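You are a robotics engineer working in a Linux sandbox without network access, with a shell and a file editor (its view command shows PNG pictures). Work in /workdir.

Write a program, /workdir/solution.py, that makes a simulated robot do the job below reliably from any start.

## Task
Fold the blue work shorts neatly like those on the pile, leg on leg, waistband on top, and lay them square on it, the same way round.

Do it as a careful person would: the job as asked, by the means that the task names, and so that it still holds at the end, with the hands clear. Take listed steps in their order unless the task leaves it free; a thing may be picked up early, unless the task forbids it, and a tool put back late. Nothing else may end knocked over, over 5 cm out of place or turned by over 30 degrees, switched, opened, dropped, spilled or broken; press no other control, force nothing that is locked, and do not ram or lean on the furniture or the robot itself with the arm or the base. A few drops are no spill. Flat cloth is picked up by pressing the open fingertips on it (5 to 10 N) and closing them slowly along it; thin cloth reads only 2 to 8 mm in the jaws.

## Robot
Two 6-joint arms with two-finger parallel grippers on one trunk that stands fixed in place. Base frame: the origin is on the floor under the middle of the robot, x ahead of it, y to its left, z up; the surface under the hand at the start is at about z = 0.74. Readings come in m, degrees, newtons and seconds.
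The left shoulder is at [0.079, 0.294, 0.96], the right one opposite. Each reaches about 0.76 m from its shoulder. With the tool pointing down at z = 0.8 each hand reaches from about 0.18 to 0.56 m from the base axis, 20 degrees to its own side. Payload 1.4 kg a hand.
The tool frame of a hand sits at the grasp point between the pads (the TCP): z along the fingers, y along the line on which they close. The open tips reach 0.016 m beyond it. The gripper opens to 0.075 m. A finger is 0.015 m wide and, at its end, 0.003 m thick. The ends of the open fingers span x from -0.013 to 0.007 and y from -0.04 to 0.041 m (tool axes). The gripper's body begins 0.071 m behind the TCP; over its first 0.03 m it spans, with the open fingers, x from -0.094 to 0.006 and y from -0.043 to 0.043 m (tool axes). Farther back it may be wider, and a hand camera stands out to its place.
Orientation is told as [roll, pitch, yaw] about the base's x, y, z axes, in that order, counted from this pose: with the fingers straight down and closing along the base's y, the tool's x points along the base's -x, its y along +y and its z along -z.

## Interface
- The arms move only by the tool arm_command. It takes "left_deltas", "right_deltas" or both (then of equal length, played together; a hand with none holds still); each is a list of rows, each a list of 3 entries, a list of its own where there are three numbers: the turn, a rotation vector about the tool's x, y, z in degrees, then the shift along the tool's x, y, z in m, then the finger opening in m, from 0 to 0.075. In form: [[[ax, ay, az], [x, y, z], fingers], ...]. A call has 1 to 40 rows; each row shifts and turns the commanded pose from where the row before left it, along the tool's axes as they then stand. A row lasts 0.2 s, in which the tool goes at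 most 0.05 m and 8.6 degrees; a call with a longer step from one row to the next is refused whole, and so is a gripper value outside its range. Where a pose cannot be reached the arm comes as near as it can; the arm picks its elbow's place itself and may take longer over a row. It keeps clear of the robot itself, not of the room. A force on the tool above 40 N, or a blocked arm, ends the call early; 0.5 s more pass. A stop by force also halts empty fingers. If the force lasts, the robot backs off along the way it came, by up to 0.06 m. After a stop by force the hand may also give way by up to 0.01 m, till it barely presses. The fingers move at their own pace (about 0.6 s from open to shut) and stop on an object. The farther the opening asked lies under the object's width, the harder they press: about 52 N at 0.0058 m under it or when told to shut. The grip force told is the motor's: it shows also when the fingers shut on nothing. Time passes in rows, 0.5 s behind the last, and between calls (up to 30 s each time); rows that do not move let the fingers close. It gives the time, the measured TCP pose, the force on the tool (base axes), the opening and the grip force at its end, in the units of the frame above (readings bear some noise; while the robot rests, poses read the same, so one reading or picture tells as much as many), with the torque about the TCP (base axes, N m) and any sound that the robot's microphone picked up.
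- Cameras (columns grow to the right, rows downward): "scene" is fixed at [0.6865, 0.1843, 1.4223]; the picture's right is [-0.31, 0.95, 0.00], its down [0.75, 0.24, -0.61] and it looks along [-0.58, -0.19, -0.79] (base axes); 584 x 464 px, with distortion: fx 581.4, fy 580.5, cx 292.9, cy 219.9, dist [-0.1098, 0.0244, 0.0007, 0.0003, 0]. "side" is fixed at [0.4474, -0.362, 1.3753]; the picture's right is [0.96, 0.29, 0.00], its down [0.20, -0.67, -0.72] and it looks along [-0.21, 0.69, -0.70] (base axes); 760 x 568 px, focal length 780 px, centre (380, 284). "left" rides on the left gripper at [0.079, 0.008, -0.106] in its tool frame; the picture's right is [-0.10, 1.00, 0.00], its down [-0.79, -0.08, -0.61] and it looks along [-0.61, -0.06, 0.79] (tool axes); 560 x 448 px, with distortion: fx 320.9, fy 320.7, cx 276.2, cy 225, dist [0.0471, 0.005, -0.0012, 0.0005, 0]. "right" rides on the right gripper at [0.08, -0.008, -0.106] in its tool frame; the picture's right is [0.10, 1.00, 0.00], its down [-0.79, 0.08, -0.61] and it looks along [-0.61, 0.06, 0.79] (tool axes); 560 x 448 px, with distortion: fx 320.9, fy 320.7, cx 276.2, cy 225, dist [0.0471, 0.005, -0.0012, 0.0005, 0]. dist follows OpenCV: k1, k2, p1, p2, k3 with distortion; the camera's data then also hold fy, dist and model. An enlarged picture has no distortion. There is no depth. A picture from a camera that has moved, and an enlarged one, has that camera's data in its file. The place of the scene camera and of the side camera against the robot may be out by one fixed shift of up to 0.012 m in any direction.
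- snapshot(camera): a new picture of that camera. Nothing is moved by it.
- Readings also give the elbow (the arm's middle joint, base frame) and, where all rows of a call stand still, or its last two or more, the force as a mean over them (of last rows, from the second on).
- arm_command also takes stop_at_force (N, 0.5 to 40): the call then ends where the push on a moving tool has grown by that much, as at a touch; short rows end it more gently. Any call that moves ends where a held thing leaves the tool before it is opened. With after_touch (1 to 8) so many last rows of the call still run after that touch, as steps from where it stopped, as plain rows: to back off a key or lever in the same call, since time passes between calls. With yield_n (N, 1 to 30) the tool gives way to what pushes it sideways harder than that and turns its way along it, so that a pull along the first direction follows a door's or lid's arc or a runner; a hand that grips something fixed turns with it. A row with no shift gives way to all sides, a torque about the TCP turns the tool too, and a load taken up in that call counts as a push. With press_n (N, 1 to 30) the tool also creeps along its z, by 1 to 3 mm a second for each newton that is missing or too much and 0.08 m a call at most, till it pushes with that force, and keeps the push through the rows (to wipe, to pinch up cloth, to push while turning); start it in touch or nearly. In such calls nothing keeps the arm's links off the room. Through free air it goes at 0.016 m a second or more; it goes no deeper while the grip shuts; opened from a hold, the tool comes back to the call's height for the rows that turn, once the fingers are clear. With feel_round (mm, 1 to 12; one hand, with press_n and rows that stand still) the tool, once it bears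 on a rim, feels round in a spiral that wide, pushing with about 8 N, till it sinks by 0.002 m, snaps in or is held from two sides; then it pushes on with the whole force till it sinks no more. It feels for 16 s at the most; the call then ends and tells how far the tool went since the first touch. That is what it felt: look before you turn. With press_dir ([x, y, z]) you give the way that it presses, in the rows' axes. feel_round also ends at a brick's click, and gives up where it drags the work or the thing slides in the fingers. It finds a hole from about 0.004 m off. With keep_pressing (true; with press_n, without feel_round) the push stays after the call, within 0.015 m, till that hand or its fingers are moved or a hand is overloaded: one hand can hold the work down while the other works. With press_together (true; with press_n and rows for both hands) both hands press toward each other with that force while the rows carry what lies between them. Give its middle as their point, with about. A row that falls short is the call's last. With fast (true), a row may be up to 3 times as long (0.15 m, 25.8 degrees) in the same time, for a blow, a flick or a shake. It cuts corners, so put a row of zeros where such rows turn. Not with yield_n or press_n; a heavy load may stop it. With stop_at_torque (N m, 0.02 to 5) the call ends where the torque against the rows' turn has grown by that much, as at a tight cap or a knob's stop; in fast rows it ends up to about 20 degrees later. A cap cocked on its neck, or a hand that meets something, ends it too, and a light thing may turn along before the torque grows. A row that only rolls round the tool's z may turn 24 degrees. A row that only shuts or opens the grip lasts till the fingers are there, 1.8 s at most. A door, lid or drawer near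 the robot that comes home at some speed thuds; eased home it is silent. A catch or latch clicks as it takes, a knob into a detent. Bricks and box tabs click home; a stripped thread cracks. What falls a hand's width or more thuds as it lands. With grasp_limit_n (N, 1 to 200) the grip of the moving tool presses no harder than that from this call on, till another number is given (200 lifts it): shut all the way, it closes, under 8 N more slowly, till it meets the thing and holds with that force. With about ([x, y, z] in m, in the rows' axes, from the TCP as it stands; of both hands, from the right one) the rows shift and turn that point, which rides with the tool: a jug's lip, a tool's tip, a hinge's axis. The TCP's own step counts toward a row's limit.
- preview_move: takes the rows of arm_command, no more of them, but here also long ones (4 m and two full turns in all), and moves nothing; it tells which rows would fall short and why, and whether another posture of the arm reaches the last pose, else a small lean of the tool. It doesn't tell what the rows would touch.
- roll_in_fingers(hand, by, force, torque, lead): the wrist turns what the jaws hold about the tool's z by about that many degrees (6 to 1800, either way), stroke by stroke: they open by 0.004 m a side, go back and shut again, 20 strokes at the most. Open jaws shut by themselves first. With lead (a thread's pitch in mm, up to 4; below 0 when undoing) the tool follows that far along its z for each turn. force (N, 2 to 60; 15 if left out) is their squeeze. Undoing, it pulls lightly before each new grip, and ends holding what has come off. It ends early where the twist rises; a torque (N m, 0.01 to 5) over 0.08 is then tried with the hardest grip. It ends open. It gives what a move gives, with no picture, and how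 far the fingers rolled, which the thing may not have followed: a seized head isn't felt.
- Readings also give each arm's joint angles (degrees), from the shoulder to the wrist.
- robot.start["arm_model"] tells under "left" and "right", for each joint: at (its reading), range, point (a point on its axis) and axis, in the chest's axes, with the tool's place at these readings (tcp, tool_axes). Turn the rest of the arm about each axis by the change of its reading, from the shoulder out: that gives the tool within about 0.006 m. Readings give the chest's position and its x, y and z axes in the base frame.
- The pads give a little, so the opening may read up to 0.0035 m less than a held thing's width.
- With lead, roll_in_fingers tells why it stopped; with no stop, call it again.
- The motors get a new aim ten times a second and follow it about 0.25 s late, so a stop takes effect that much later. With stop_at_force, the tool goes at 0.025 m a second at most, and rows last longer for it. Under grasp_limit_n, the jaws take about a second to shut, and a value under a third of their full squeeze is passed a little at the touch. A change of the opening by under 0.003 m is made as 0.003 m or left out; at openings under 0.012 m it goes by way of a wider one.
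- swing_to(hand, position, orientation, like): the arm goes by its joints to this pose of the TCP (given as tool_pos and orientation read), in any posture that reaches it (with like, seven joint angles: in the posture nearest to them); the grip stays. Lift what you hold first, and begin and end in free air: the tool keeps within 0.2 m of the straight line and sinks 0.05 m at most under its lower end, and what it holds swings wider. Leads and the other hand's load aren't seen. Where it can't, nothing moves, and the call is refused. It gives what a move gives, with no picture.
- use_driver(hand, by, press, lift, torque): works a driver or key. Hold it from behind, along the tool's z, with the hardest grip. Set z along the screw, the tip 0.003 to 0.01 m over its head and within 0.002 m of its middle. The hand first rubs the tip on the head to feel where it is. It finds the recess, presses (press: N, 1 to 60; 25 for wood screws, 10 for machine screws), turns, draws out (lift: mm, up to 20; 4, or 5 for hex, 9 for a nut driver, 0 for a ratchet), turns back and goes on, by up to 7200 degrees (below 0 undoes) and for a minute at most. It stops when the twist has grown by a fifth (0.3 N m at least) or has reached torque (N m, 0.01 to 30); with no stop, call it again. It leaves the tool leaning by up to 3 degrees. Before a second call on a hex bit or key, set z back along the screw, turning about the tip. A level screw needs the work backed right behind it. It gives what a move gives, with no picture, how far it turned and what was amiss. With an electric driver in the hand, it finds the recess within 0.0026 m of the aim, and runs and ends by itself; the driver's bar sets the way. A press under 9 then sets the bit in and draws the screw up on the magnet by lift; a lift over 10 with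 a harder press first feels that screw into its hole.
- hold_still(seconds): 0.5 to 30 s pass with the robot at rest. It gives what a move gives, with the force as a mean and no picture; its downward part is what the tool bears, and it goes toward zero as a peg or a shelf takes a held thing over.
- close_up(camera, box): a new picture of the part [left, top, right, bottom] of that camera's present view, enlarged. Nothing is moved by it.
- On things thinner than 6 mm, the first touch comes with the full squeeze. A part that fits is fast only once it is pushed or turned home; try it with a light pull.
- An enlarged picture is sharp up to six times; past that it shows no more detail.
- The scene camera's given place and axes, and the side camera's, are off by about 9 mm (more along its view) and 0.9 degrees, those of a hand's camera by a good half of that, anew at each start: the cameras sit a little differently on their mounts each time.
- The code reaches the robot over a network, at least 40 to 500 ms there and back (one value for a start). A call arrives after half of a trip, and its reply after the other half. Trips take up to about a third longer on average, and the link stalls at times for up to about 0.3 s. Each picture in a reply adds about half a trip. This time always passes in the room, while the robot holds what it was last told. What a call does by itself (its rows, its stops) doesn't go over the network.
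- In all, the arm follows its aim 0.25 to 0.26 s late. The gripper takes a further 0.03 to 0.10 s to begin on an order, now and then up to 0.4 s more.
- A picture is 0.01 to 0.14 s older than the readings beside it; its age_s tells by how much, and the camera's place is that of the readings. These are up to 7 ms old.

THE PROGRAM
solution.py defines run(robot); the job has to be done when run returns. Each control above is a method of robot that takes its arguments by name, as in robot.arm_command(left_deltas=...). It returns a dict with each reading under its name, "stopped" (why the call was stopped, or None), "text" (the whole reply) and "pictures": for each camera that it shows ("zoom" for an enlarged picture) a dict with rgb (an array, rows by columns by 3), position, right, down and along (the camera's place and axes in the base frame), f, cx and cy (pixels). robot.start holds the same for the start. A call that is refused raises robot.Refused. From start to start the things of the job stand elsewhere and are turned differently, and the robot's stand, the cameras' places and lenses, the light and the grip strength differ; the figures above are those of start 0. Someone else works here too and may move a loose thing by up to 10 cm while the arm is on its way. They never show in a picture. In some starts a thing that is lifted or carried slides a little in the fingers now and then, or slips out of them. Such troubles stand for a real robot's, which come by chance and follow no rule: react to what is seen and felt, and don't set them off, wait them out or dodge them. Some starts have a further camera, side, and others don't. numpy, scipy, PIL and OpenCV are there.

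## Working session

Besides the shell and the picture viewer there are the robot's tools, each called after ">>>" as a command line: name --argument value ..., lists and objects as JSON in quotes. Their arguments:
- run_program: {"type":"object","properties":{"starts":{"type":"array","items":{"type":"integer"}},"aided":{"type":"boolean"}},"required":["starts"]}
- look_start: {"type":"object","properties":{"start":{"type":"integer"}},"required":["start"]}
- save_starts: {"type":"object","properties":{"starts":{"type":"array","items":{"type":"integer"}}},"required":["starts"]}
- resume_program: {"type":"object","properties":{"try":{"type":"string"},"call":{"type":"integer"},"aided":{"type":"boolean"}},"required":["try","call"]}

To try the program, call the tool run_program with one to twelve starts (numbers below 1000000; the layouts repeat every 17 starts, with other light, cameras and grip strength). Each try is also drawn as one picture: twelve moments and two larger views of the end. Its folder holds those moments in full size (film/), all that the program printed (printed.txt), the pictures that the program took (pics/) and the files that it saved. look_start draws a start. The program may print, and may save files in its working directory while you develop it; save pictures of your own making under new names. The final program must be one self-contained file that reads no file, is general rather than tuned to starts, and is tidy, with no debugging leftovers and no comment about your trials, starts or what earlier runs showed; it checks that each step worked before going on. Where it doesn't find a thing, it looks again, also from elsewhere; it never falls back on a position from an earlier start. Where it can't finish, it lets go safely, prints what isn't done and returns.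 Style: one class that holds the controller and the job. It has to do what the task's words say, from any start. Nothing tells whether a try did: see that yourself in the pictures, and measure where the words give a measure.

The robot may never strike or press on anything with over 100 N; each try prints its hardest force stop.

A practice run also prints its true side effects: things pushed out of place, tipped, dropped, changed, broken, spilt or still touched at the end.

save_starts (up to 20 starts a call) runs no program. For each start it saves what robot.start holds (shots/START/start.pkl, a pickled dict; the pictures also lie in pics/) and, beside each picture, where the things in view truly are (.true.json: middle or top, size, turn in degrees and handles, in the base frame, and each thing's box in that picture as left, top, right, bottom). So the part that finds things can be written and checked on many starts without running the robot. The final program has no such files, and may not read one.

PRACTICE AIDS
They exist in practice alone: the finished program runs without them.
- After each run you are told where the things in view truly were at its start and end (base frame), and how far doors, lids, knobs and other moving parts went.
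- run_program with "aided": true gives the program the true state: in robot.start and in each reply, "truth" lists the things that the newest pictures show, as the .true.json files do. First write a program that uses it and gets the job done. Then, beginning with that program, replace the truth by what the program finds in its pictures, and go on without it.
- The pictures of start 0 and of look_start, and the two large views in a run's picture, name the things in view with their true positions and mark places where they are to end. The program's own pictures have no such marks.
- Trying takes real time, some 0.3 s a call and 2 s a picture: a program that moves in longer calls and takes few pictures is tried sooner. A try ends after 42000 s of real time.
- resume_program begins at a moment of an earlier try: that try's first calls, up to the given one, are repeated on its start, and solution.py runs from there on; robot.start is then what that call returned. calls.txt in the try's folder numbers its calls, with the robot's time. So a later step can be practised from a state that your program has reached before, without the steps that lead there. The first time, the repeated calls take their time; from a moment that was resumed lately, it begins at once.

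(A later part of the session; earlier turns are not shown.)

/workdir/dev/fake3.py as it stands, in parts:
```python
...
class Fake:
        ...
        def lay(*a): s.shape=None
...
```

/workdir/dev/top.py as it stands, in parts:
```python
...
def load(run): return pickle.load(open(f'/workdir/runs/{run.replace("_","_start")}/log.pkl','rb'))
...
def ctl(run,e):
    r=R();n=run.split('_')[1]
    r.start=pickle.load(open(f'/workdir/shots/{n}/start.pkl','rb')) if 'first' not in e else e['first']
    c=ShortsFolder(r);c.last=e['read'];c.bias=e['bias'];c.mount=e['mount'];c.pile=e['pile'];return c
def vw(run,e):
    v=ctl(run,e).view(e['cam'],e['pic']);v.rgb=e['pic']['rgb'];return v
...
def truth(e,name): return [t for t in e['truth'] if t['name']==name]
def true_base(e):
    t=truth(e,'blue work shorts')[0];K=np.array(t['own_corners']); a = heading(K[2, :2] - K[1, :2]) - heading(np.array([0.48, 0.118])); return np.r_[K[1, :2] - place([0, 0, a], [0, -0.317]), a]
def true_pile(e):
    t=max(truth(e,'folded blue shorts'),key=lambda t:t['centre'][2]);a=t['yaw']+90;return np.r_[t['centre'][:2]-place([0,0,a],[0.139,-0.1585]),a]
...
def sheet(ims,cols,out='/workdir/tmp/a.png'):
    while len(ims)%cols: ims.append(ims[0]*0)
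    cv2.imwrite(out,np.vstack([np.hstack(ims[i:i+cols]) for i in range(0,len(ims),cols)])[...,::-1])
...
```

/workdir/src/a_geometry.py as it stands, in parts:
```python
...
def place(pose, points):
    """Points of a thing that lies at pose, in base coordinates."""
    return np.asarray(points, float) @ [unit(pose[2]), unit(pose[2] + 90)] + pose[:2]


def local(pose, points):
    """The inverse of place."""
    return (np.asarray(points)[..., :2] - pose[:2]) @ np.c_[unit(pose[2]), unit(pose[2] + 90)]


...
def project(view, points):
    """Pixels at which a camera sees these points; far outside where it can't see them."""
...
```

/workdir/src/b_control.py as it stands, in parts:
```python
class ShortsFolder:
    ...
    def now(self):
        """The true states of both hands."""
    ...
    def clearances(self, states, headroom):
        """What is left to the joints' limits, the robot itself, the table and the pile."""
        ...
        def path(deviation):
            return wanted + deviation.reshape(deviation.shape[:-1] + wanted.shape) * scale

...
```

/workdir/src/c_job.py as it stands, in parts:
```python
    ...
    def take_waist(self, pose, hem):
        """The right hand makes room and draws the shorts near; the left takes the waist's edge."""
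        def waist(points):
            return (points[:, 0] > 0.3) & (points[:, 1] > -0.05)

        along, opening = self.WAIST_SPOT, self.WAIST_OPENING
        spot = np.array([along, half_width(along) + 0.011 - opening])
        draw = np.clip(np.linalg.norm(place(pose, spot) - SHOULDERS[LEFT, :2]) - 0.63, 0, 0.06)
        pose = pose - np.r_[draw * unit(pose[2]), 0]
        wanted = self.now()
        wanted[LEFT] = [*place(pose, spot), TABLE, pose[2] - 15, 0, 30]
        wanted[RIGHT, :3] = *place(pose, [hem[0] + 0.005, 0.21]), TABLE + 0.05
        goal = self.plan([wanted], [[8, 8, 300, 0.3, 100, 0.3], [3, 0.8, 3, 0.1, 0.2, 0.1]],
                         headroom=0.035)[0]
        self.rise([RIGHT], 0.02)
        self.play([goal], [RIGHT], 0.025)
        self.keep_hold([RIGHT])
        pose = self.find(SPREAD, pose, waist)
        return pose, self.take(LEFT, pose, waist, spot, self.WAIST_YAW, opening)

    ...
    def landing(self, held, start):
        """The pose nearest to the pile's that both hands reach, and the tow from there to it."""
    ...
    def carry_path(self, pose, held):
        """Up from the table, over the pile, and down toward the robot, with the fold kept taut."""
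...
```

View /workdir/tmp/a.png

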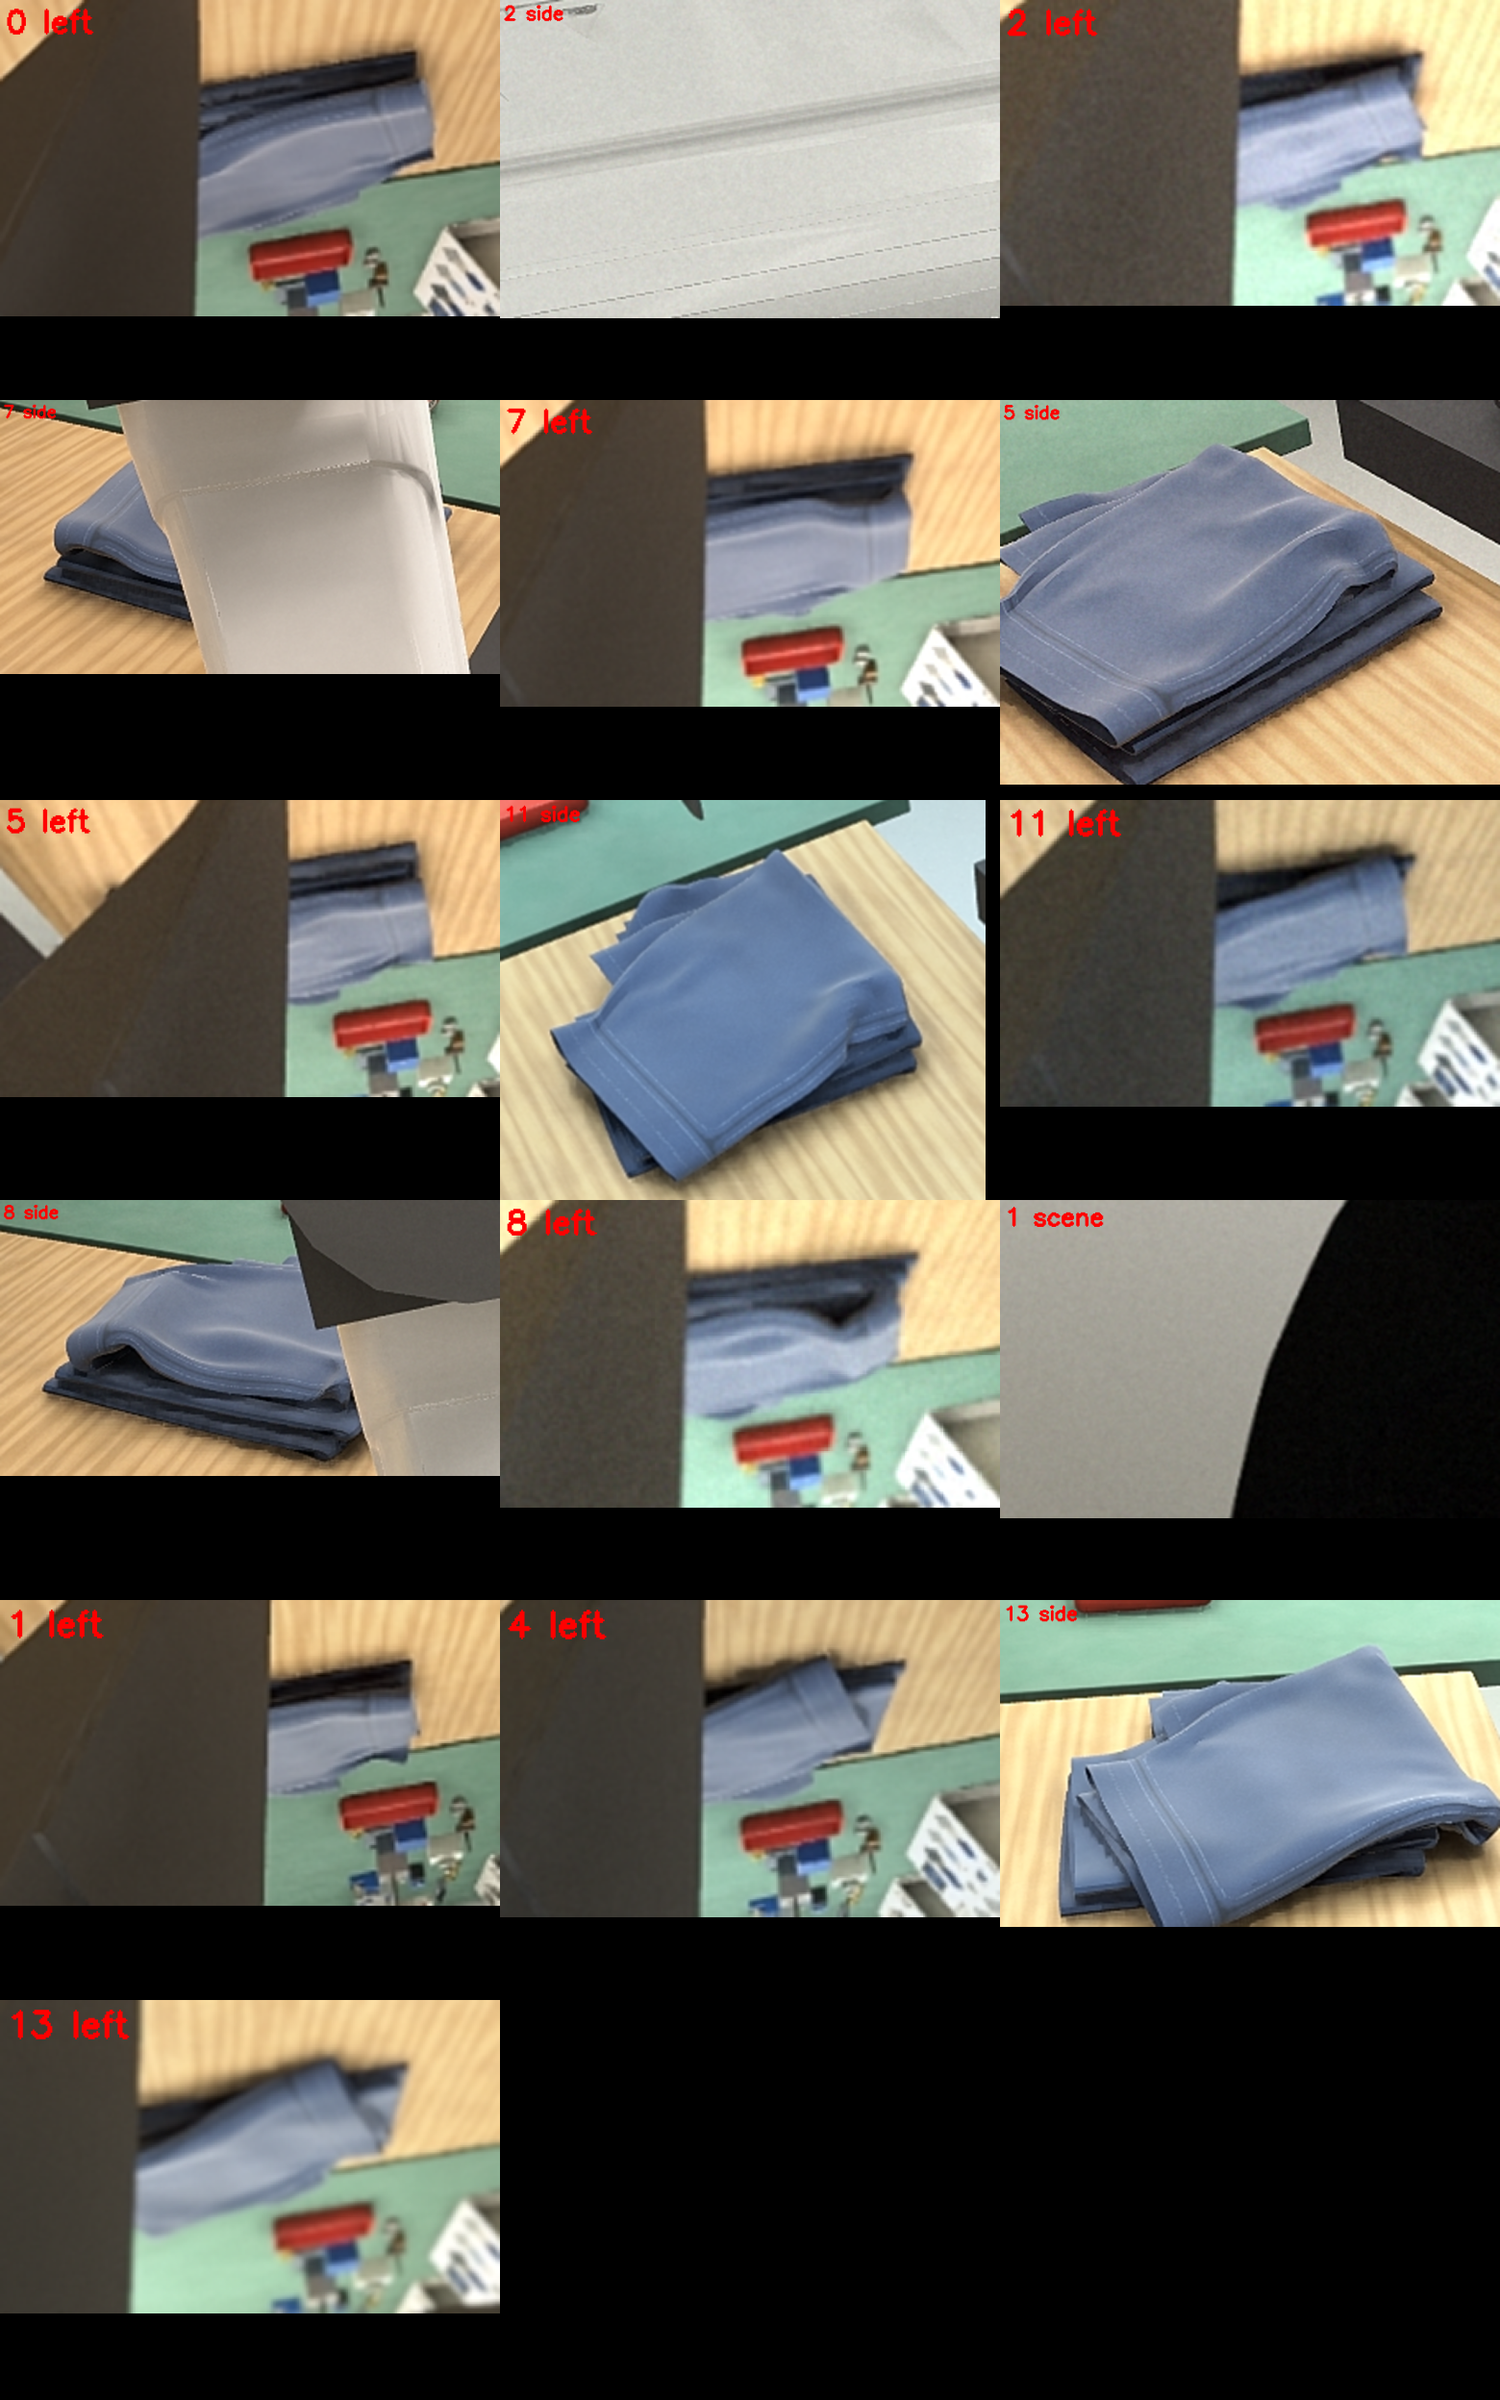

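```bash
cd /workdir && for s in 6; do echo "== $s"; grep -v "survey" runs/015_start$s/log.txt | grep -v "touch<" | cut -c1-200 | head -32; done; for s in 14 15; do echo "== $s"; grep "fit@\|take \[" runs/015_start$s/log.txt | grep -v survey | cut -c1-215 ; done
```

```text
== 6
variant {'STROKES': (0.2,), 'STROKE_GAP': 0.007, 'WAIST_SPOT': 0.455, 'WAIST_YAW': -5}
    joints [[0.1, -1.0, -0.1, -7.2, 0.7, -4.0], [0.1, -0.1, -0.3, 0.1, -0.3, -0.5]] mount [[8.7, -2.1, -0.1], [1.8, 1.0, -2.3]]
#18 take_hem<fold_leg_on_leg t=31 w=70 | r [0.291 0.3   0.779] [72.  0. 36.] F[-3. -7.  1.] w0.0401 
#21 take_hem<fold_leg_on_leg t=36 w=231 | r [0.294 0.196 0.749] [72. -1. 43.] F[1. 4. 5.] w0.0401 
#22 take_hem<fold_leg_on_leg t=37 w=264 | r [0.282 0.169 0.749] [71. -1. 35.] F[3. 4. 5.] w0.0401 
#23 rise<take_hem t=39 w=304 | r [0.277 0.156 0.851] [71.  0. 29.] F[-0.  0. -2.] w0.0401 
    fit@30 find<take_hem [ 0.337 -0.038 17.098] from [ 0.286 -0.012  0.075] seen 1.00 bare 0.00 | true base [0.293 0.089 0.337] corners [-0.049  0.171] [0.445 0.193] neck [0.479 0.001] top 0.773
#31 take<take_hem t=43 w=321 | r [0.281 0.265 0.795] [88.  0. 29.] F[ -4. -10.  -0.] w0.0598 
    fit@35 take<take_hem [ 0.337 -0.038 17.535] from [ 0.337 -0.038 17.098] seen 1.00 bare 0.02 | true base [0.293 0.089 0.337] corners [-0.049  0.171] [0.445 0.193] neck [0.479 0.001] top 0.773
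#38 gather<take t=49 w=434 | r [0.303 0.276 0.75 ] [90.  1. 31.] F[-3. -2.  8.] w0.0051 
     take [0.066 0.301]
#39 rise<take_waist t=50 w=476 | r [0.301 0.264 0.756] [89. -1. 30.] F[-2. -5. -0.] w0.0048 
#43 take_waist<fold_leg_on_leg t=52 w=520 | r [0.308 0.259 0.793] [86. -2. 54.] F[ 3.  6. -3.] w0.0048 
    fit@49 find<take_waist [0.296 0.007 8.76 ] from [0.235 0.092 0.075] seen 0.87 bare 0.00 | true base [0.291 0.089 0.702] corners [0.008 0.169] [0.441 0.195] neck [0.476 0.001] top 0.803
#50 take<take_waist t=57 w=625 | l [0.661 0.262 0.786] [-4. -0. 34.] F[12. -1. -1.] w0.0449 
    fit@54 take<take_waist [0.293 0.002 7.581] from [0.296 0.007 8.76 ] seen 0.78 bare 0.55 | true base [0.291 0.089 0.702] corners [0.009 0.17 ] [0.441 0.195] neck [0.476 0.001] top 0.803
#55 rise<take t=59 w=680 | l [0.657 0.261 0.912] [-4. -0. 42.] F[-1.  0. -2.] w0.0449 
    fit@62 find<take [0.299 0.034 7.127] from [0.296 0.007 8.76 ] seen 0.74 bare 0.14 | true base [0.291 0.089 0.702] corners [0.009 0.17 ] [0.442 0.195] neck [0.476 0.001] top 0.804
#63 find<take t=64 w=782 | l [0.427 0.368 1.   ] [-76.  10.  23.] F[-1.  0. -3.] w0.0449 
    fit@67 find<take [0.301 0.01  9.034] from [0.296 0.007 8.76 ] seen 1.00 bare 0.00 | true base [0.291 0.089 0.702] corners [0.009 0.17 ] [0.442 0.195] neck [0.476 0.001] top 0.804
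    fit@67 find<take [0.3   0.012 8.658] from [0.285 0.08  3.76 ] seen 1.00 bare 0.00 | true base [0.291 0.089 0.702] corners [0.009 0.17 ] [0.442 0.195] neck [0.476 0.001] top 0.804
#68 take<take_waist t=69 w=882 | l [0.658 0.27  0.787] [-3. -0. 33.] F[10. -1. -2.] w0.0449 
    fit@72 take<take_waist [0.294 0.001 7.662] from [0.301 0.01  9.034] seen 0.78 bare 0.57 | true base [0.291 0.089 0.702] corners [0.009 0.17 ] [0.442 0.195] neck [0.476 0.001] top 0.804
#73 rise<take t=72 w=935 | l [0.649 0.268 0.916] [-2. -0. 40.] F[10. -0.  1.] w0.0449 
    fit@80 find<take [0.299 0.032 7.49 ] from [0.301 0.01  9.034] seen 0.75 bare 0.12 | true base [0.291 0.089 0.702] corners [0.009 0.17 ] [0.442 0.195] neck [0.476 0.001] top 0.804
#81 find<take t=76 w=1032 | l [0.433 0.369 0.995] [-76.  11.  24.] F[-1. -1. -3.] w0.0449 
    fit@85 find<take [0.3   0.012 8.699] from [0.301 0.01  9.034] seen 0.95 bare 0.00 | true base [0.291 0.089 0.702] corners [0.009 0.17 ] [0.442 0.195] neck [0.476 0.001] top 0.805
    fit@85 find<take [0.299 0.015 8.186] from [ 0.285  0.089 -0.966] seen 0.93 bare 0.00 | true base [0.291 0.089 0.702] corners [0.009 0.17 ] [0.442 0.195] neck [0.476 0.001] top 0.805
#86 take<take_waist t=81 w=1129 | l [0.658 0.268 0.787] [-3. -0. 34.] F[12. -1. -2.] w0.0449 
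    fit@90 take<take_waist [0.293 0.003 7.347] from [0.3   0.012 8.699] seen 0.79 bare 0.63 | true base [0.291 0.089 0.702] corners [0.009 0.17 ] [0.442 0.195] neck [0.476 0.001] top 0.805
#91 rise<take t=83 w=1185 | l [0.651 0.269 0.91 ] [-3. -0. 40.] F[-2.  0. -3.] w0.0449 
    fit@98 find<take [0.298 0.035 7.141] from [0.3   0.012 8.699] seen 0.72 bare 0.17 | true base [0.291 0.089 0.702] corners [0.009 0.17 ] [0.442 0.195] neck [0.476 0.001] top 0.805
== 14
    fit@22 take<take_hem [ 0.192 -0.058 -0.171] from [ 0.193 -0.061  0.016] seen 1.00 bare 0.02 | true base [ 0.194 -0.06   0.113] corners [0.001 0.317] [0.48  0.194] neck [ 0.481 -0.001] top 0.758
     take [0.083 0.293]
    fit@36 find<take_waist [ 0.202 -0.074  1.936] from [ 0.193 -0.061  0.016] seen 0.40 bare 0.00 | true base [ 0.193 -0.061  0.619] corners [0.064 0.206] [0.48  0.195] neck [ 0.479 -0.   ] top 0.802
    fit@41 take<take_waist [ 0.192 -0.07   1.523] from [ 0.202 -0.074  1.936] seen 0.45 bare 0.00 | true base [ 0.193 -0.061  0.619] corners [0.064 0.206] [0.48  0.195] neck [ 0.479 -0.   ] top 0.802
     take [0.456 0.164]
    fit@52 find_base<fold_leg_on_leg [ 0.197 -0.015 21.882] from [ 0.195  0.004 19.2  ] seen 0.75 bare 0.00 | true base [ 0.198 -0.015 21.875] corners [0.066 0.225] [0.474 0.149] neck [ 0.481 -0.002] top 0.929
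    fit@59 find_base<fold_leg_on_leg [ 0.196 -0.016 21.795] from [ 0.197 -0.015 21.882] seen 0.62 bare 0.00 | true base [ 0.198 -0.015 21.875] corners [ 0.065 -0.105] [ 0.478 -0.076] neck [ 0.479 -0.003] top 0.950
    fit@70 find<find_halved [ 0.204 -0.009 19.5  ] from [ 0.196 -0.016 21.795] seen 0.78 bare 0.07 | true base [ 0.199 -0.015 21.848] corners [ 0.074 -0.245] [ 0.478 -0.187] neck [ 0.477 -0.012] top 0.776
    fit@89 find<find_halved [ 0.206 -0.019 20.611] from [ 0.204 -0.009 19.5  ] seen 0.84 bare 0.01 | true base [ 0.198 -0.016 21.875] corners [ 0.056 -0.323] [ 0.479 -0.203] neck [ 0.477 -0.019] top 0.790
    fit@94 find<fold_onto_pile [ 0.23  -0.406  4.727] from [ 0.226 -0.409  4.726] seen 0.92 bare 0.17 | [ 0.231 -0.405  5.   ]
    fit@99 find<fold_onto_pile [ 0.229 -0.406  4.572] from [ 0.226 -0.409  4.726] seen 0.93 bare 0.15 | [ 0.231 -0.405  5.   ]
    fit@99 find<fold_onto_pile [ 0.229 -0.406  4.565] from [ 0.232 -0.385  4.726] seen 0.93 bare 0.15 | [ 0.231 -0.405  5.   ]
    fit@104 find<fold_onto_pile [ 0.23  -0.404  3.843] from [ 0.226 -0.409  4.726] seen 0.63 bare 0.14 | [ 0.231 -0.405  5.   ]
    fit@104 find<fold_onto_pile [ 0.23  -0.403  3.825] from [ 0.232 -0.377  4.726] seen 0.63 bare 0.14 | [ 0.231 -0.405  5.   ]
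    fit@109 find<fold_onto_pile [ 0.232 -0.405  4.325] from [ 0.226 -0.409  4.726] seen 0.91 bare 0.15 | [ 0.231 -0.405  5.   ]
    fit@109 find<fold_onto_pile [ 0.232 -0.405  4.318] from [ 0.232 -0.393  4.726] seen 0.91 bare 0.15 | [ 0.231 -0.405  5.   ]
    fit@114 find<fold_onto_pile [ 0.229 -0.406  4.473] from [ 0.226 -0.409  4.726] seen 0.93 bare 0.17 | [ 0.231 -0.405  5.   ]
    fit@114 find<fold_onto_pile [ 0.229 -0.406  4.467] from [ 0.232 -0.393  4.726] seen 0.93 bare 0.17 | [ 0.231 -0.405  5.   ]
    fit@119 find<fold_onto_pile [ 0.229 -0.404  3.936] from [ 0.226 -0.409  4.726] seen 0.63 bare 0.17 | [ 0.231 -0.405  5.   ]
    fit@119 find<fold_onto_pile [ 0.229 -0.404  3.921] from [ 0.232 -0.377  4.726] seen 0.63 bare 0.16 | [ 0.231 -0.405  5.   ]
== 15
    fit@22 take<take_hem [ 0.194 -0.008  0.579] from [ 0.193 -0.008  0.413] seen 0.71 bare 0.02 | true base [ 0.194 -0.01   0.113] corners [0.001 0.317] [0.48  0.194] neck [ 0.481 -0.001] top 0.758
     take [0.081 0.297]
    fit@36 find<take_waist [ 0.202 -0.022  2.481] from [ 0.193 -0.008  0.413] seen 0.52 bare 0.00 | true base [ 0.194 -0.01   0.48 ] corners [0.068 0.205] [0.478 0.195] neck [ 0.478 -0.001] top 0.801
    fit@41 take<take_waist [ 0.203 -0.022  1.846] from [ 0.202 -0.022  2.481] seen 0.21 bare 0.04 | true base [ 0.194 -0.01   0.48 ] corners [0.068 0.205] [0.478 0.195] neck [ 0.478 -0.001] top 0.802
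     take [0.391 0.196]
    fit@52 find_base<fold_leg_on_leg [ 0.182  0.008 11.537] from [ 0.195  0.022 11.2  ] seen 0.30 bare 0.00 | true base [ 0.18   0.001 12.027] corners [0.076 0.215] [0.469 0.155] neck [ 0.48  -0.004] top 0.929
    fit@59 find_base<fold_leg_on_leg [ 0.182  0.007 11.478] from [ 0.182  0.008 11.537] seen 0.03 bare 0.16 | true base [ 0.176  0.    12.806] corners [ 0.068 -0.115] [ 0.466 -0.092] neck [ 0.476 -0.014] top 0.956
    fit@70 find<find_halved [0.186 0.005 9.305] from [ 0.182  0.007 11.478] seen 0.63 bare 0.15 | true base [ 0.175 -0.001 12.909] corners [ 0.065 -0.257] [ 0.475 -0.227] neck [ 0.475 -0.033] top 0.778
    fit@75 find<find_halved [0.187 0.006 9.227] from [ 0.182  0.007 11.478] seen 0.73 bare 0.15 | true base [ 0.175 -0.001 12.909] corners [ 0.065 -0.257] [ 0.475 -0.227] neck [ 0.475 -0.033] top 0.778
    fit@75 find<find_halved [0.187 0.006 9.223] from [ 0.185 -0.005 11.478] seen 0.73 bare 0.15 | true base [ 0.175 -0.001 12.909] corners [ 0.065 -0.257] [ 0.475 -0.227] neck [ 0.475 -0.033] top 0.778
    fit@80 find<find_halved [0.19  0.009 8.213] from [ 0.182  0.007 11.478] seen 0.61 bare 0.16 | true base [ 0.175 -0.001 12.909] corners [ 0.065 -0.257] [ 0.475 -0.227] neck [ 0.475 -0.033] top 0.778
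    fit@80 find<find_halved [0.19  0.009 8.203] from [ 0.185 -0.005 11.478] seen 0.62 bare 0.16 | true base [ 0.175 -0.001 12.909] corners [ 0.065 -0.257] [ 0.475 -0.227] neck [ 0.475 -0.033] top 0.778
    fit@85 find<find_halved [0.189 0.008 7.831] from [ 0.182  0.007 11.478] seen 0.50 bare 0.16 | true base [ 0.175 -0.001 12.909] corners [ 0.065 -0.257] [ 0.475 -0.227] neck [ 0.475 -0.033] top 0.778
    fit@85 find<find_halved [0.189 0.008 7.829] from [ 0.185  0.003 11.478] seen 0.50 bare 0.16 | true base [ 0.175 -0.001 12.909] corners [ 0.065 -0.257] [ 0.475 -0.227] neck [ 0.475 -0.033] top 0.778
    fit@90 find<find_halved [0.188 0.007 8.47 ] from [ 0.182  0.007 11.478] seen 0.49 bare 0.19 | true base [ 0.175 -0.001 12.909] corners [ 0.065 -0.257] [ 0.475 -0.227] neck [ 0.475 -0.033] top 0.778
    fit@90 find<find_halved [0.188 0.007 8.469] from [ 0.185  0.003 11.478] seen 0.49 bare 0.19 | true base [ 0.175 -0.001 12.909] corners [ 0.065 -0.257] [ 0.475 -0.227] neck [ 0.475 -0.033] top 0.778
    fit@95 find<find_halved [ 0.184  0.002 11.286] from [ 0.182  0.007 11.478] seen 0.72 bare 0.16 | true base [ 0.175 -0.001 12.909] corners [ 0.065 -0.257] [ 0.475 -0.227] neck [ 0.475 -0.033] top 0.778
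    fit@95 find<find_halved [ 0.184  0.002 11.261] from [ 0.185  0.003 11.478] seen 0.72 bare 0.16 | true base [ 0.175 -0.001 12.909] corners [ 0.065 -0.257] [ 0.475 -0.227] neck [ 0.475 -0.033] top 0.778
```

```bash
cd /workdir && python3 - <<'EOF'
import sys,re;sys.path.insert(0,'dev')
from top import *
np.set_printoptions(suppress=True,precision=0,linewidth=200)
for s in (0,2,7,5,11,8,1,4,13):
    run=f'015_{s}';L=load(run);p=true_pile(L[-1]);print(s,'pile',(p*[1000,1000,1]),[l.strip()[8:] for l in open(f'runs/015_start{s}/log.txt') if 'landing (' in l][0].replace('array',''))
    E=[e for e in L if 'keep_hold' in e['tag'] or 'onto_pile' in e['tag'] or 'let_go' in e['tag']]
    E=[e for e in L if e['cam']=='scene'][-6:]
    for e in (E[0],E[1],E[3]):
        S=ctl(run,e).now();t=truth(e,'blue work shorts')[0];f=lambda k:str(np.r_[1000*local(p,k),1000*(k[2]-0.772)].round().astype(int))
        print('  ',e['n'],'L',f(S[0]),'R',f(S[1]),'neck',f(t['neck']),'waist',*map(f,t['own_corners'][2:]),'hems',*map(f,t['own_corners'][:2]))
EOF
```

```text
0 pile [ 264. -271.    6.] (([ 0.264, -0.268,  5.258]), ([-0., -0.]))
   131 L [271  -1 226] R [ 281 -207  266] neck [339   1  -2] waist [ 321 -182   -7] [ 348 -163   14] hems [ 252 -276  120] [ 290 -280   97]
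   134 L [ 39 -46  25] R [  37 -248   20] neck [283  10  24] waist [ 307 -166  -14] [ 301 -169   16] hems [ 163 -304    2] [ 213 -290   -3]
   143 L [ 37 -48  91] R [  37 -248   20] neck [285  12  20] waist [ 307 -167  -13] [ 301 -169   16] hems [ 163 -304    2] [ 212 -291   -2]
2 pile [ 222. -351.    1.] (([ 0.222, -0.345,  0.485]), ([-0., -0.]))
   109 L [255  20 225] R [ 279 -175  266] neck [279  30  -8] waist [ 296 -141   -6] [ 326 -153   21] hems [ 254 -261  136] [ 310 -257  114]
   112 L [ 38 -43  31] R [  41 -245   21] neck [263  21  15] waist [ 297 -146   -1] [ 288 -168   25] hems [ 154 -290    1] [ 200 -282   15]
   121 L [ 32 -40  92] R [  41 -245   21] neck [264  21  10] waist [ 296 -146   -1] [ 288 -169   25] hems [ 153 -290    1] [ 200 -282   14]
7 pile [ 264. -251.    1.] (([ 0.259, -0.256,  1.132]), ([-0., -0.]))
   161 L [266  -8 224] R [ 280 -210  264] neck [281  -9 -11] waist [ 247 -173   11] [ 299 -204   14] hems [ 259 -290  121] [ 297 -277   96]
   164 L [ 32 -51  25] R [  38 -252   18] neck [273   5  21] waist [ 245 -166    1] [ 289 -189   14] hems [ 190 -306    2] [ 220 -293    8]
   173 L [ 29 -53  88] R [  38 -252   18] neck [274   4  21] waist [ 244 -166    1] [ 289 -190   13] hems [ 189 -307    2] [ 219 -294    7]
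5 pile [ 190. -265.    4.] (([ 0.188, -0.26 ,  3.901]), ([-0., -0.]))
   152 L [293 -13 230] R [ 299 -215  261] neck [329 -17 -17] waist [ 317 -196    0] [ 348 -200   16] hems [ 265 -287  112] [ 322 -281   79]
   155 L [ 53 -52  31] R [  36 -241   18] neck [287   1  17] waist [ 294 -181   -4] [ 292 -193   21] hems [ 181 -306    1] [ 222 -281    2]
   164 L [ 41 -50  93] R [  36 -240   17] neck [288  -1  17] waist [ 294 -181   -4] [ 292 -193   21] hems [ 181 -306    1] [ 222 -281    2]
11 pile [ 266. -340.   -4.] (([ 0.266, -0.332, -4.232]), ([-0., -0.]))
   117 L [233  29 226] R [ 270 -169  265] neck [269  41  -6] waist [ 296 -134   -5] [ 321 -140   13] hems [ 232 -223  123] [ 307 -240   84]
   120 L [ 34 -38  30] R [  41 -242   19] neck [260  32   2] waist [ 297 -134   -3] [ 296 -160   20] hems [ 158 -282    1] [ 234 -255    2]
   129 L [ 32 -38  88] R [  41 -242   19] neck [260  31  -3] waist [ 297 -134   -3] [ 296 -160   20] hems [ 158 -282    1] [ 233 -255    2]
8 pile [ 284. -291.   -3.] (([ 0.291, -0.291, -3.375]), ([-0., -0.]))
   142 L [245  11 221] R [ 278 -188  264] neck [269   7  -9] waist [ 222 -164    5] [ 299 -182   15] hems [ 252 -294  135] [ 289 -269   99]
   145 L [ 43 -47  28] R [  47 -251   22] neck [258   5  22] waist [ 219 -164    2] [ 289 -184   10] hems [ 173 -327    2] [ 218 -291    3]
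   154 L [ 43 -47  90] R [  47 -251   22] neck [259   4  22] waist [ 217 -165    2] [ 290 -185    9] hems [ 171 -328    2] [ 217 -291    3]
1 pile [ 186. -459.    1.] (([ 0.239, -0.395,  5.412]), ([-0.073, -0.076]))
   119 L [310 112 223] R [348 -77 262] neck [374 100 -21] waist [358 -57 -12] [388 -48  15] hems [ 316 -158  126] [ 359 -161  109]
   122 L [89 20 41] R [ 109 -171   23] neck [314 116 -12] waist [351 -57 -30] [342 -66  -6] hems [ 247 -198    2] [ 273 -186    5]
   132 L [ 87  26 107] R [  31 -256   23] neck [278  11  23] waist [ 292 -160    0] [ 272 -171   26] hems [ 184 -287    4] [ 197 -278   14]
4 pile [ 273. -454.   -2.] (([ 0.346, -0.36 , -6.56 ]), ([-0.055, -0.089]))
   120 L [237 152 222] R [288 -41 262] neck [305 133 -12] waist [299 -29   2] [330 -19  15] hems [ 285 -122  124] [ 333 -124   99]
   123 L [96 56 32] R [  90 -144   21] neck [239 152 -13] waist [298  -2 -17] [315 -18 -13] hems [ 216 -162    1] [ 267 -156    5]
   133 L [94 57 97] R [  25 -245   23] neck [210  46 -14] waist [ 253 -105    2] [ 261 -129   15] hems [ 182 -244    2] [ 204 -259    5]
13 pile [ 275. -467.    4.] (([  0.358,  -0.355, -12.21 ]), ([-0.012, -0.104]))
   113 L [244 126 218] R [267 -67 260] neck [352  88   5] waist [282 -64  -9] [316 -49  16] hems [ 211 -148  136] [ 250 -150   95]
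   116 L [104  55  32] R [  62 -134   23] neck [285 129 -15] waist [312 -46 -20] [308 -60   7] hems [ 149 -175    1] [ 213 -165    8]
   126 L [103  56  96] R [  28 -246   25] neck [217  52 -15] waist [ 269 -115    2] [ 260 -134   17] hems [ 148 -230    1] [ 196 -234    8]
```

```bash
cd /workdir && cat dev/fake3.py && cat > tmp/t1.py <<'EOF'
import sys,re;sys.path.insert(0,'dev')
from top import *
np.set_printoptions(suppress=True,precision=3,linewidth=200)
for s in (0,11):
    run=f'015_{s}';L=load(run);T=open(f'runs/015_start{s}/log.txt').read().split('\n')
    e=[e for e in L if 'take_across' in e['tag']][-1];c=ctl(run,e);S=c.now()
    for l in T:
        if 'gather<take_across' in l:
            m=re.findall(r'\[([^\]]*)\]',l);S[0 if '| l' in l else 1]=[float(x) for x in (m[0]+' '+m[1]).split()]
    c.now=lambda:S.copy()
    held=np.array([[0.2,-0.032],[0.2,-0.254]]);pose,tow=c.landing(held,S);carry,lay=c.carry_path(pose,held)
    print(s,'planned top',carry[-1],'end',lay[-1],sep='\n');print([l[:190] for l in T if 'fold_onto_pile<run' in l])
    print(c.clearances(carry[-1],0.015)[:10])
EOF
OMP_NUM_THREADS=1 python3 tmp/t1.py; sed -n 130,131p runs/015_start0/calls.txt | cut -c1-600
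```

```text
"""dry run with drawn pictures, scripted cloth and false joint offsets"""
import sys,pickle,json,glob,os,time
sys.path.insert(0,'/workdir/dev');from mk import PILE
src=open('/workdir/solution.py').read();ns={};exec(compile(src,'solution','exec'),ns);globals().update({k:v for k,v in ns.items() if k[0]!='_'})
class Fake:
    class Refused(Exception): pass
    def __init__(s,n):
        s.start=pickle.load(open(f'/workdir/shots/{n}/start.pkl','rb'));s.o=dict(s.start,text='',stopped=None);m=n%17;rng=np.random.default_rng(n)
        s.pose=np.array([.245 if m in(9,10,13) else .295 if m==6 else .195,.04 if m==8 else -.01 if m in(2,3,11,15,16) else -.06 if m in(12,14) else -.11 if m in(1,4,13) else .09,0])
        a=rng.uniform(-6,6);s.pile=np.r_[np.array(PILE[m])-place([0,0,a],[.139,-.158]),a];s.shape=SPREAD.copy()
        s.t=ShortsFolder(s);s.t.bias=rng.normal(size=36)*0.8;s.packet=None;s.err=[]
    def attach(s,c):
        s.c=c
        def hook(name,f):
            g=getattr(c,name)
            def inner(*a,**k): f(*a);return g(*a,**k)
            setattr(c,name,inner)
        def base(b,d):
            if d[0]>0.02: s.pose=np.array(b)+[.005,-.008,-1]
            s.shape=HALVED
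        hook('find_base',base)
        def find(o,p,part=None,*a):
            if part is not None and part.__name__=='corner': s.shape=SPREAD.copy();s.shape[4:6]+=p[:2]-s.pose[:2]
            if part is not None and part.__name__=='waist': s.pose=np.array(p)
        hook('find',find)
        def lay(*a): s.shape=None
        hook('let_go',lay);c.mount_shift=lambda v:np.zeros(3)
    def arm_command(s,left_deltas=None,right_deltas=None,**kw):
        o=dict(s.o);n=0
        for h,rows in(('left',left_deltas),('right',right_deltas)):
            if rows is None: continue
            p=np.array(o[h+'_tool_pos']);R=Rot.from_euler('xyz',o[h+'_orientation'],degrees=True).as_matrix()@DOWN;n=len(rows);assert 1<=n<=40
            for a,d,g in rows:
                assert np.linalg.norm(d)<=0.05 and np.linalg.norm(a)<=8.6 and 0<=g<=0.075,(h,a,d,g)
                p=p+R@d;R=R@Rot.from_rotvec(a,degrees=True).as_matrix()
            o[h+'_tool_pos']=p.tolist();o[h+'_orientation']=Rot.from_matrix(R@DOWN).as_euler('xyz',degrees=True).tolist();o[h+'_grip_width']=max(g,0.004)
            if 'press_n' in kw:
                k=HANDS.index(h);s.t.last=s.c.last=o;s.err.append((s.t.now()-s.c.now())[k]);o[h+'_tool_pos'][2]+=0.744-s.t.now()[k,2]
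        o['time_s']+=0.2*n+0.5;s.o=s.t.last=o;return o
    def snapshot(s,camera):
        p=dict(s.start['pictures'][camera])
        if camera in HANDS:
            R0,R=(Rot.from_euler('xyz',o[camera+'_orientation'],degrees=True).as_matrix() for o in(s.start,s.o));T=R@R0.T
            for k in('right','down','along'): p[k]=T@p[k]
            p['position']=np.array(s.o[camera+'_tool_pos'])+T@(np.array(p['position'])-s.start[camera+'_tool_pos'])
        im=np.zeros_like(p['rgb'])+np.uint8([200,150,100]);p['rgb']=im[:8,:8];v=s.t.view(camera,p);H,W=im.shape[:2]
        rays=rays_at(v,np.indices((W,H)).T.reshape(-1,2).astype(float));down=(rays@v.axes)[:,2]<-0.05
        def hit(poly,pose,z):
            M=cv2.fillPoly(np.zeros((1001,1001),np.uint8),[np.round((poly+.5)*1000)[:,::-1].astype(np.int32)],1)>0
            return (look_up(M,(local(pose,on_level(v,rays,z)[0])[:,::-1]+.5)*1000)&down).reshape(H,W)
        if s.shape is not None: im[hit(s.shape,s.pose,TABLE)]=(70,90,135)
        for z in(.744,.755,.767): im[hit(FOLDED,s.pile,z)]=(70,90,135)
        im[(on_level(v,rays,.85)[0][:,0]<0.15).reshape(H,W)&(v.centre[2]>.85)|~down.reshape(H,W)]=70
        if camera in HANDS: im[200:,:200]=im[200:,360:]=im[330:]=200
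        p['rgb']=im;return dict(pictures={camera:p})
os.makedirs('/workdir/tmp/f%s'%sys.argv[1],exist_ok=True);os.chdir('/workdir/tmp/f%s'%sys.argv[1])
for n in sys.argv[1:]:
    t=time.time();f=Fake(int(n));ns['run'](f)
    print(n,'cpu %.0f'%(time.time()-t),'tip err',np.abs(np.array(f.err or [[0]*6])).max(0)*[1e3,1e3,1e3,1,1,1],'pile err',f.c.pile-f.pile if f.c.pile is not None else None)
    print(''.join(l[:190].rstrip()+'\n' for l in open('log.txt') if (len(sys.argv)==2 or 'tight' in l or 'landing' in l)),end='')
0
planned top
[[  0.532  -0.247   1.036 -70.991  15.622  76.209]
 [  0.573  -0.45    1.037 -81.323  28.411  10.181]]
end
[[  0.296  -0.304   0.792 -81.62   26.871  49.542]
 [  0.316  -0.511   0.792 -84.17   31.422   2.171]]
['#130 fold_onto_pile<run t=146 w=2730 | l [ 0.534 -0.243  0.998] [-72.  13.  71.] F[-5.  6. -2.] w0.0055 | r [ 0.566 -0.447  1.038] [-81.  28.  11.] F[-0.  1.  0.] w0.0069 ', '#133 fold_onto_pile<run t=150 w=2909 | l [ 0.308 -0.312  0.797] [-79.  28.  51.] F[-1.  7.  3.] w0.0055 | r [ 0.327 -0.514  0.792] [-84.  33.   2.] F[1. 1. 1.] w0.0069 ']
[0.238 0.38  0.391 0.243 0.202 0.301 0.02  0.334 0.347 0.229]
11
planned top
[[  0.496  -0.327   1.036 -70.297  13.573  88.215]
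 [  0.532  -0.531   1.037 -84.157  26.143  11.879]]
end
[[  0.291  -0.372   0.792 -88.292  21.801  57.179]
 [  0.278  -0.579   0.792 -92.871  30.201   2.618]]
['#116 fold_onto_pile<run t=139 w=2697 | l [ 0.501 -0.328  0.998] [-71.  10.  83.] F[-8. 10. -1.] w0.0070 | r [ 0.524 -0.528  1.037] [-84.  25.  13.] F[-3.  2. -2.] w0.0070 ', '#119 fold_onto_pile<run t=143 w=2837 | l [ 0.298 -0.38   0.802] [-87.  23.  59.] F[ 2. -1.  3.] w0.0070 | r [ 0.29  -0.585  0.791] [-92.  31.   3.] F[1. 0. 2.] w0.0070 ']
[0.218 0.399 0.391 0.23  0.206 0.326 0.02  0.285 0.301 0.198]
130 145.7 s arm_command
131 145.7 s snapshot
```

```bash
cd /workdir && cat > dev/crop.py <<'EOF'
"""crop.py u v halfsize COLS run:n,n ... : raw crops round a spot of the true base"""
import sys;sys.path.insert(0,'/workdir/dev')
from top import *
u,v_,r,cols=map(float,sys.argv[1:5]);ims=[]
for a in sys.argv[5:]:
    run,ns=a.split(':');L=load(run)
    for n in ns.split(','):
        e=[e for e in L if e['n']==int(n)][0];v=vw(run,e);p=np.r_[place(true_base(e),[u,v_]),0.75];c=project(v,p[None])[0];k=r*v.lens[0,0]/np.linalg.norm(p-v.centre)
        M=np.array([[k/150,0,c[0]-k],[0,k/150,c[1]-k]]);im=cv2.warpAffine(v.rgb,M,(300,300),flags=cv2.INTER_CUBIC|cv2.WARP_INVERSE_MAP)
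        cv2.putText(im,f"{run} {e['cam']} #{n}",(4,14),0,0.5,(255,0,255),1,cv2.LINE_AA);ims.append(im)
sheet(ims,int(cols))
EOF
OMP_NUM_THREADS=1 python3 dev/crop.py 0.06 -0.28 0.1 5 015_4:62,63,64,65,70 015_13:63,64,65,66,70 015_2:62,64,69,88,89 015_11:62,64,69,96,97 2>&1 | tail -3; python3 -c "
import pickle
for s in (4,13,2,11): print([(e['n'],e['cam']) for e in pickle.load(open(f'/workdir/runs/015_start{s}/log.pkl','rb')) if 55<e['n']<72])"
```

```text
    e=[e for e in L if e['n']==int(n)][0];v=vw(run,e);p=np.r_[place(true_base(e),[u,v_]),0.75];c=project(v,p[None])[0];k=r*v.lens[0,0]/np.linalg.norm(p-v.centre)
      ~~~~~~~~~~~~~~~~~~~~~~~~~~~~~~~~^^^
IndexError: list index out of range
[(56, 'side'), (57, 'left'), (58, 'right'), (59, 'scene'), (60, 'side'), (64, 'right'), (65, 'scene'), (66, 'side'), (68, 'left'), (69, 'right'), (70, 'scene'), (71, 'side')]
[(56, 'side'), (57, 'left'), (58, 'right'), (59, 'scene'), (60, 'side'), (64, 'right'), (65, 'scene'), (66, 'side'), (68, 'left'), (69, 'right'), (70, 'scene'), (71, 'side')]
[(56, 'left'), (57, 'right'), (58, 'scene'), (59, 'side'), (63, 'right'), (64, 'scene'), (65, 'side'), (67, 'left'), (68, 'right'), (69, 'scene'), (70, 'side')]
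[(56, 'left'), (57, 'right'), (58, 'scene'), (59, 'side'), (63, 'right'), (64, 'scene'), (65, 'side'), (67, 'left'), (68, 'right'), (69, 'scene'), (70, 'side')]
```

```bash
cd /workdir && OMP_NUM_THREADS=1 python3 dev/crop.py 0.06 -0.28 0.11 5 015_4:58,64,65,70,71 015_13:58,64,65,70,71 015_2:57,63,64,69,88 015_11:57,63,64,69,70 2>&1 | tail -3
```

```text
(no output)
```

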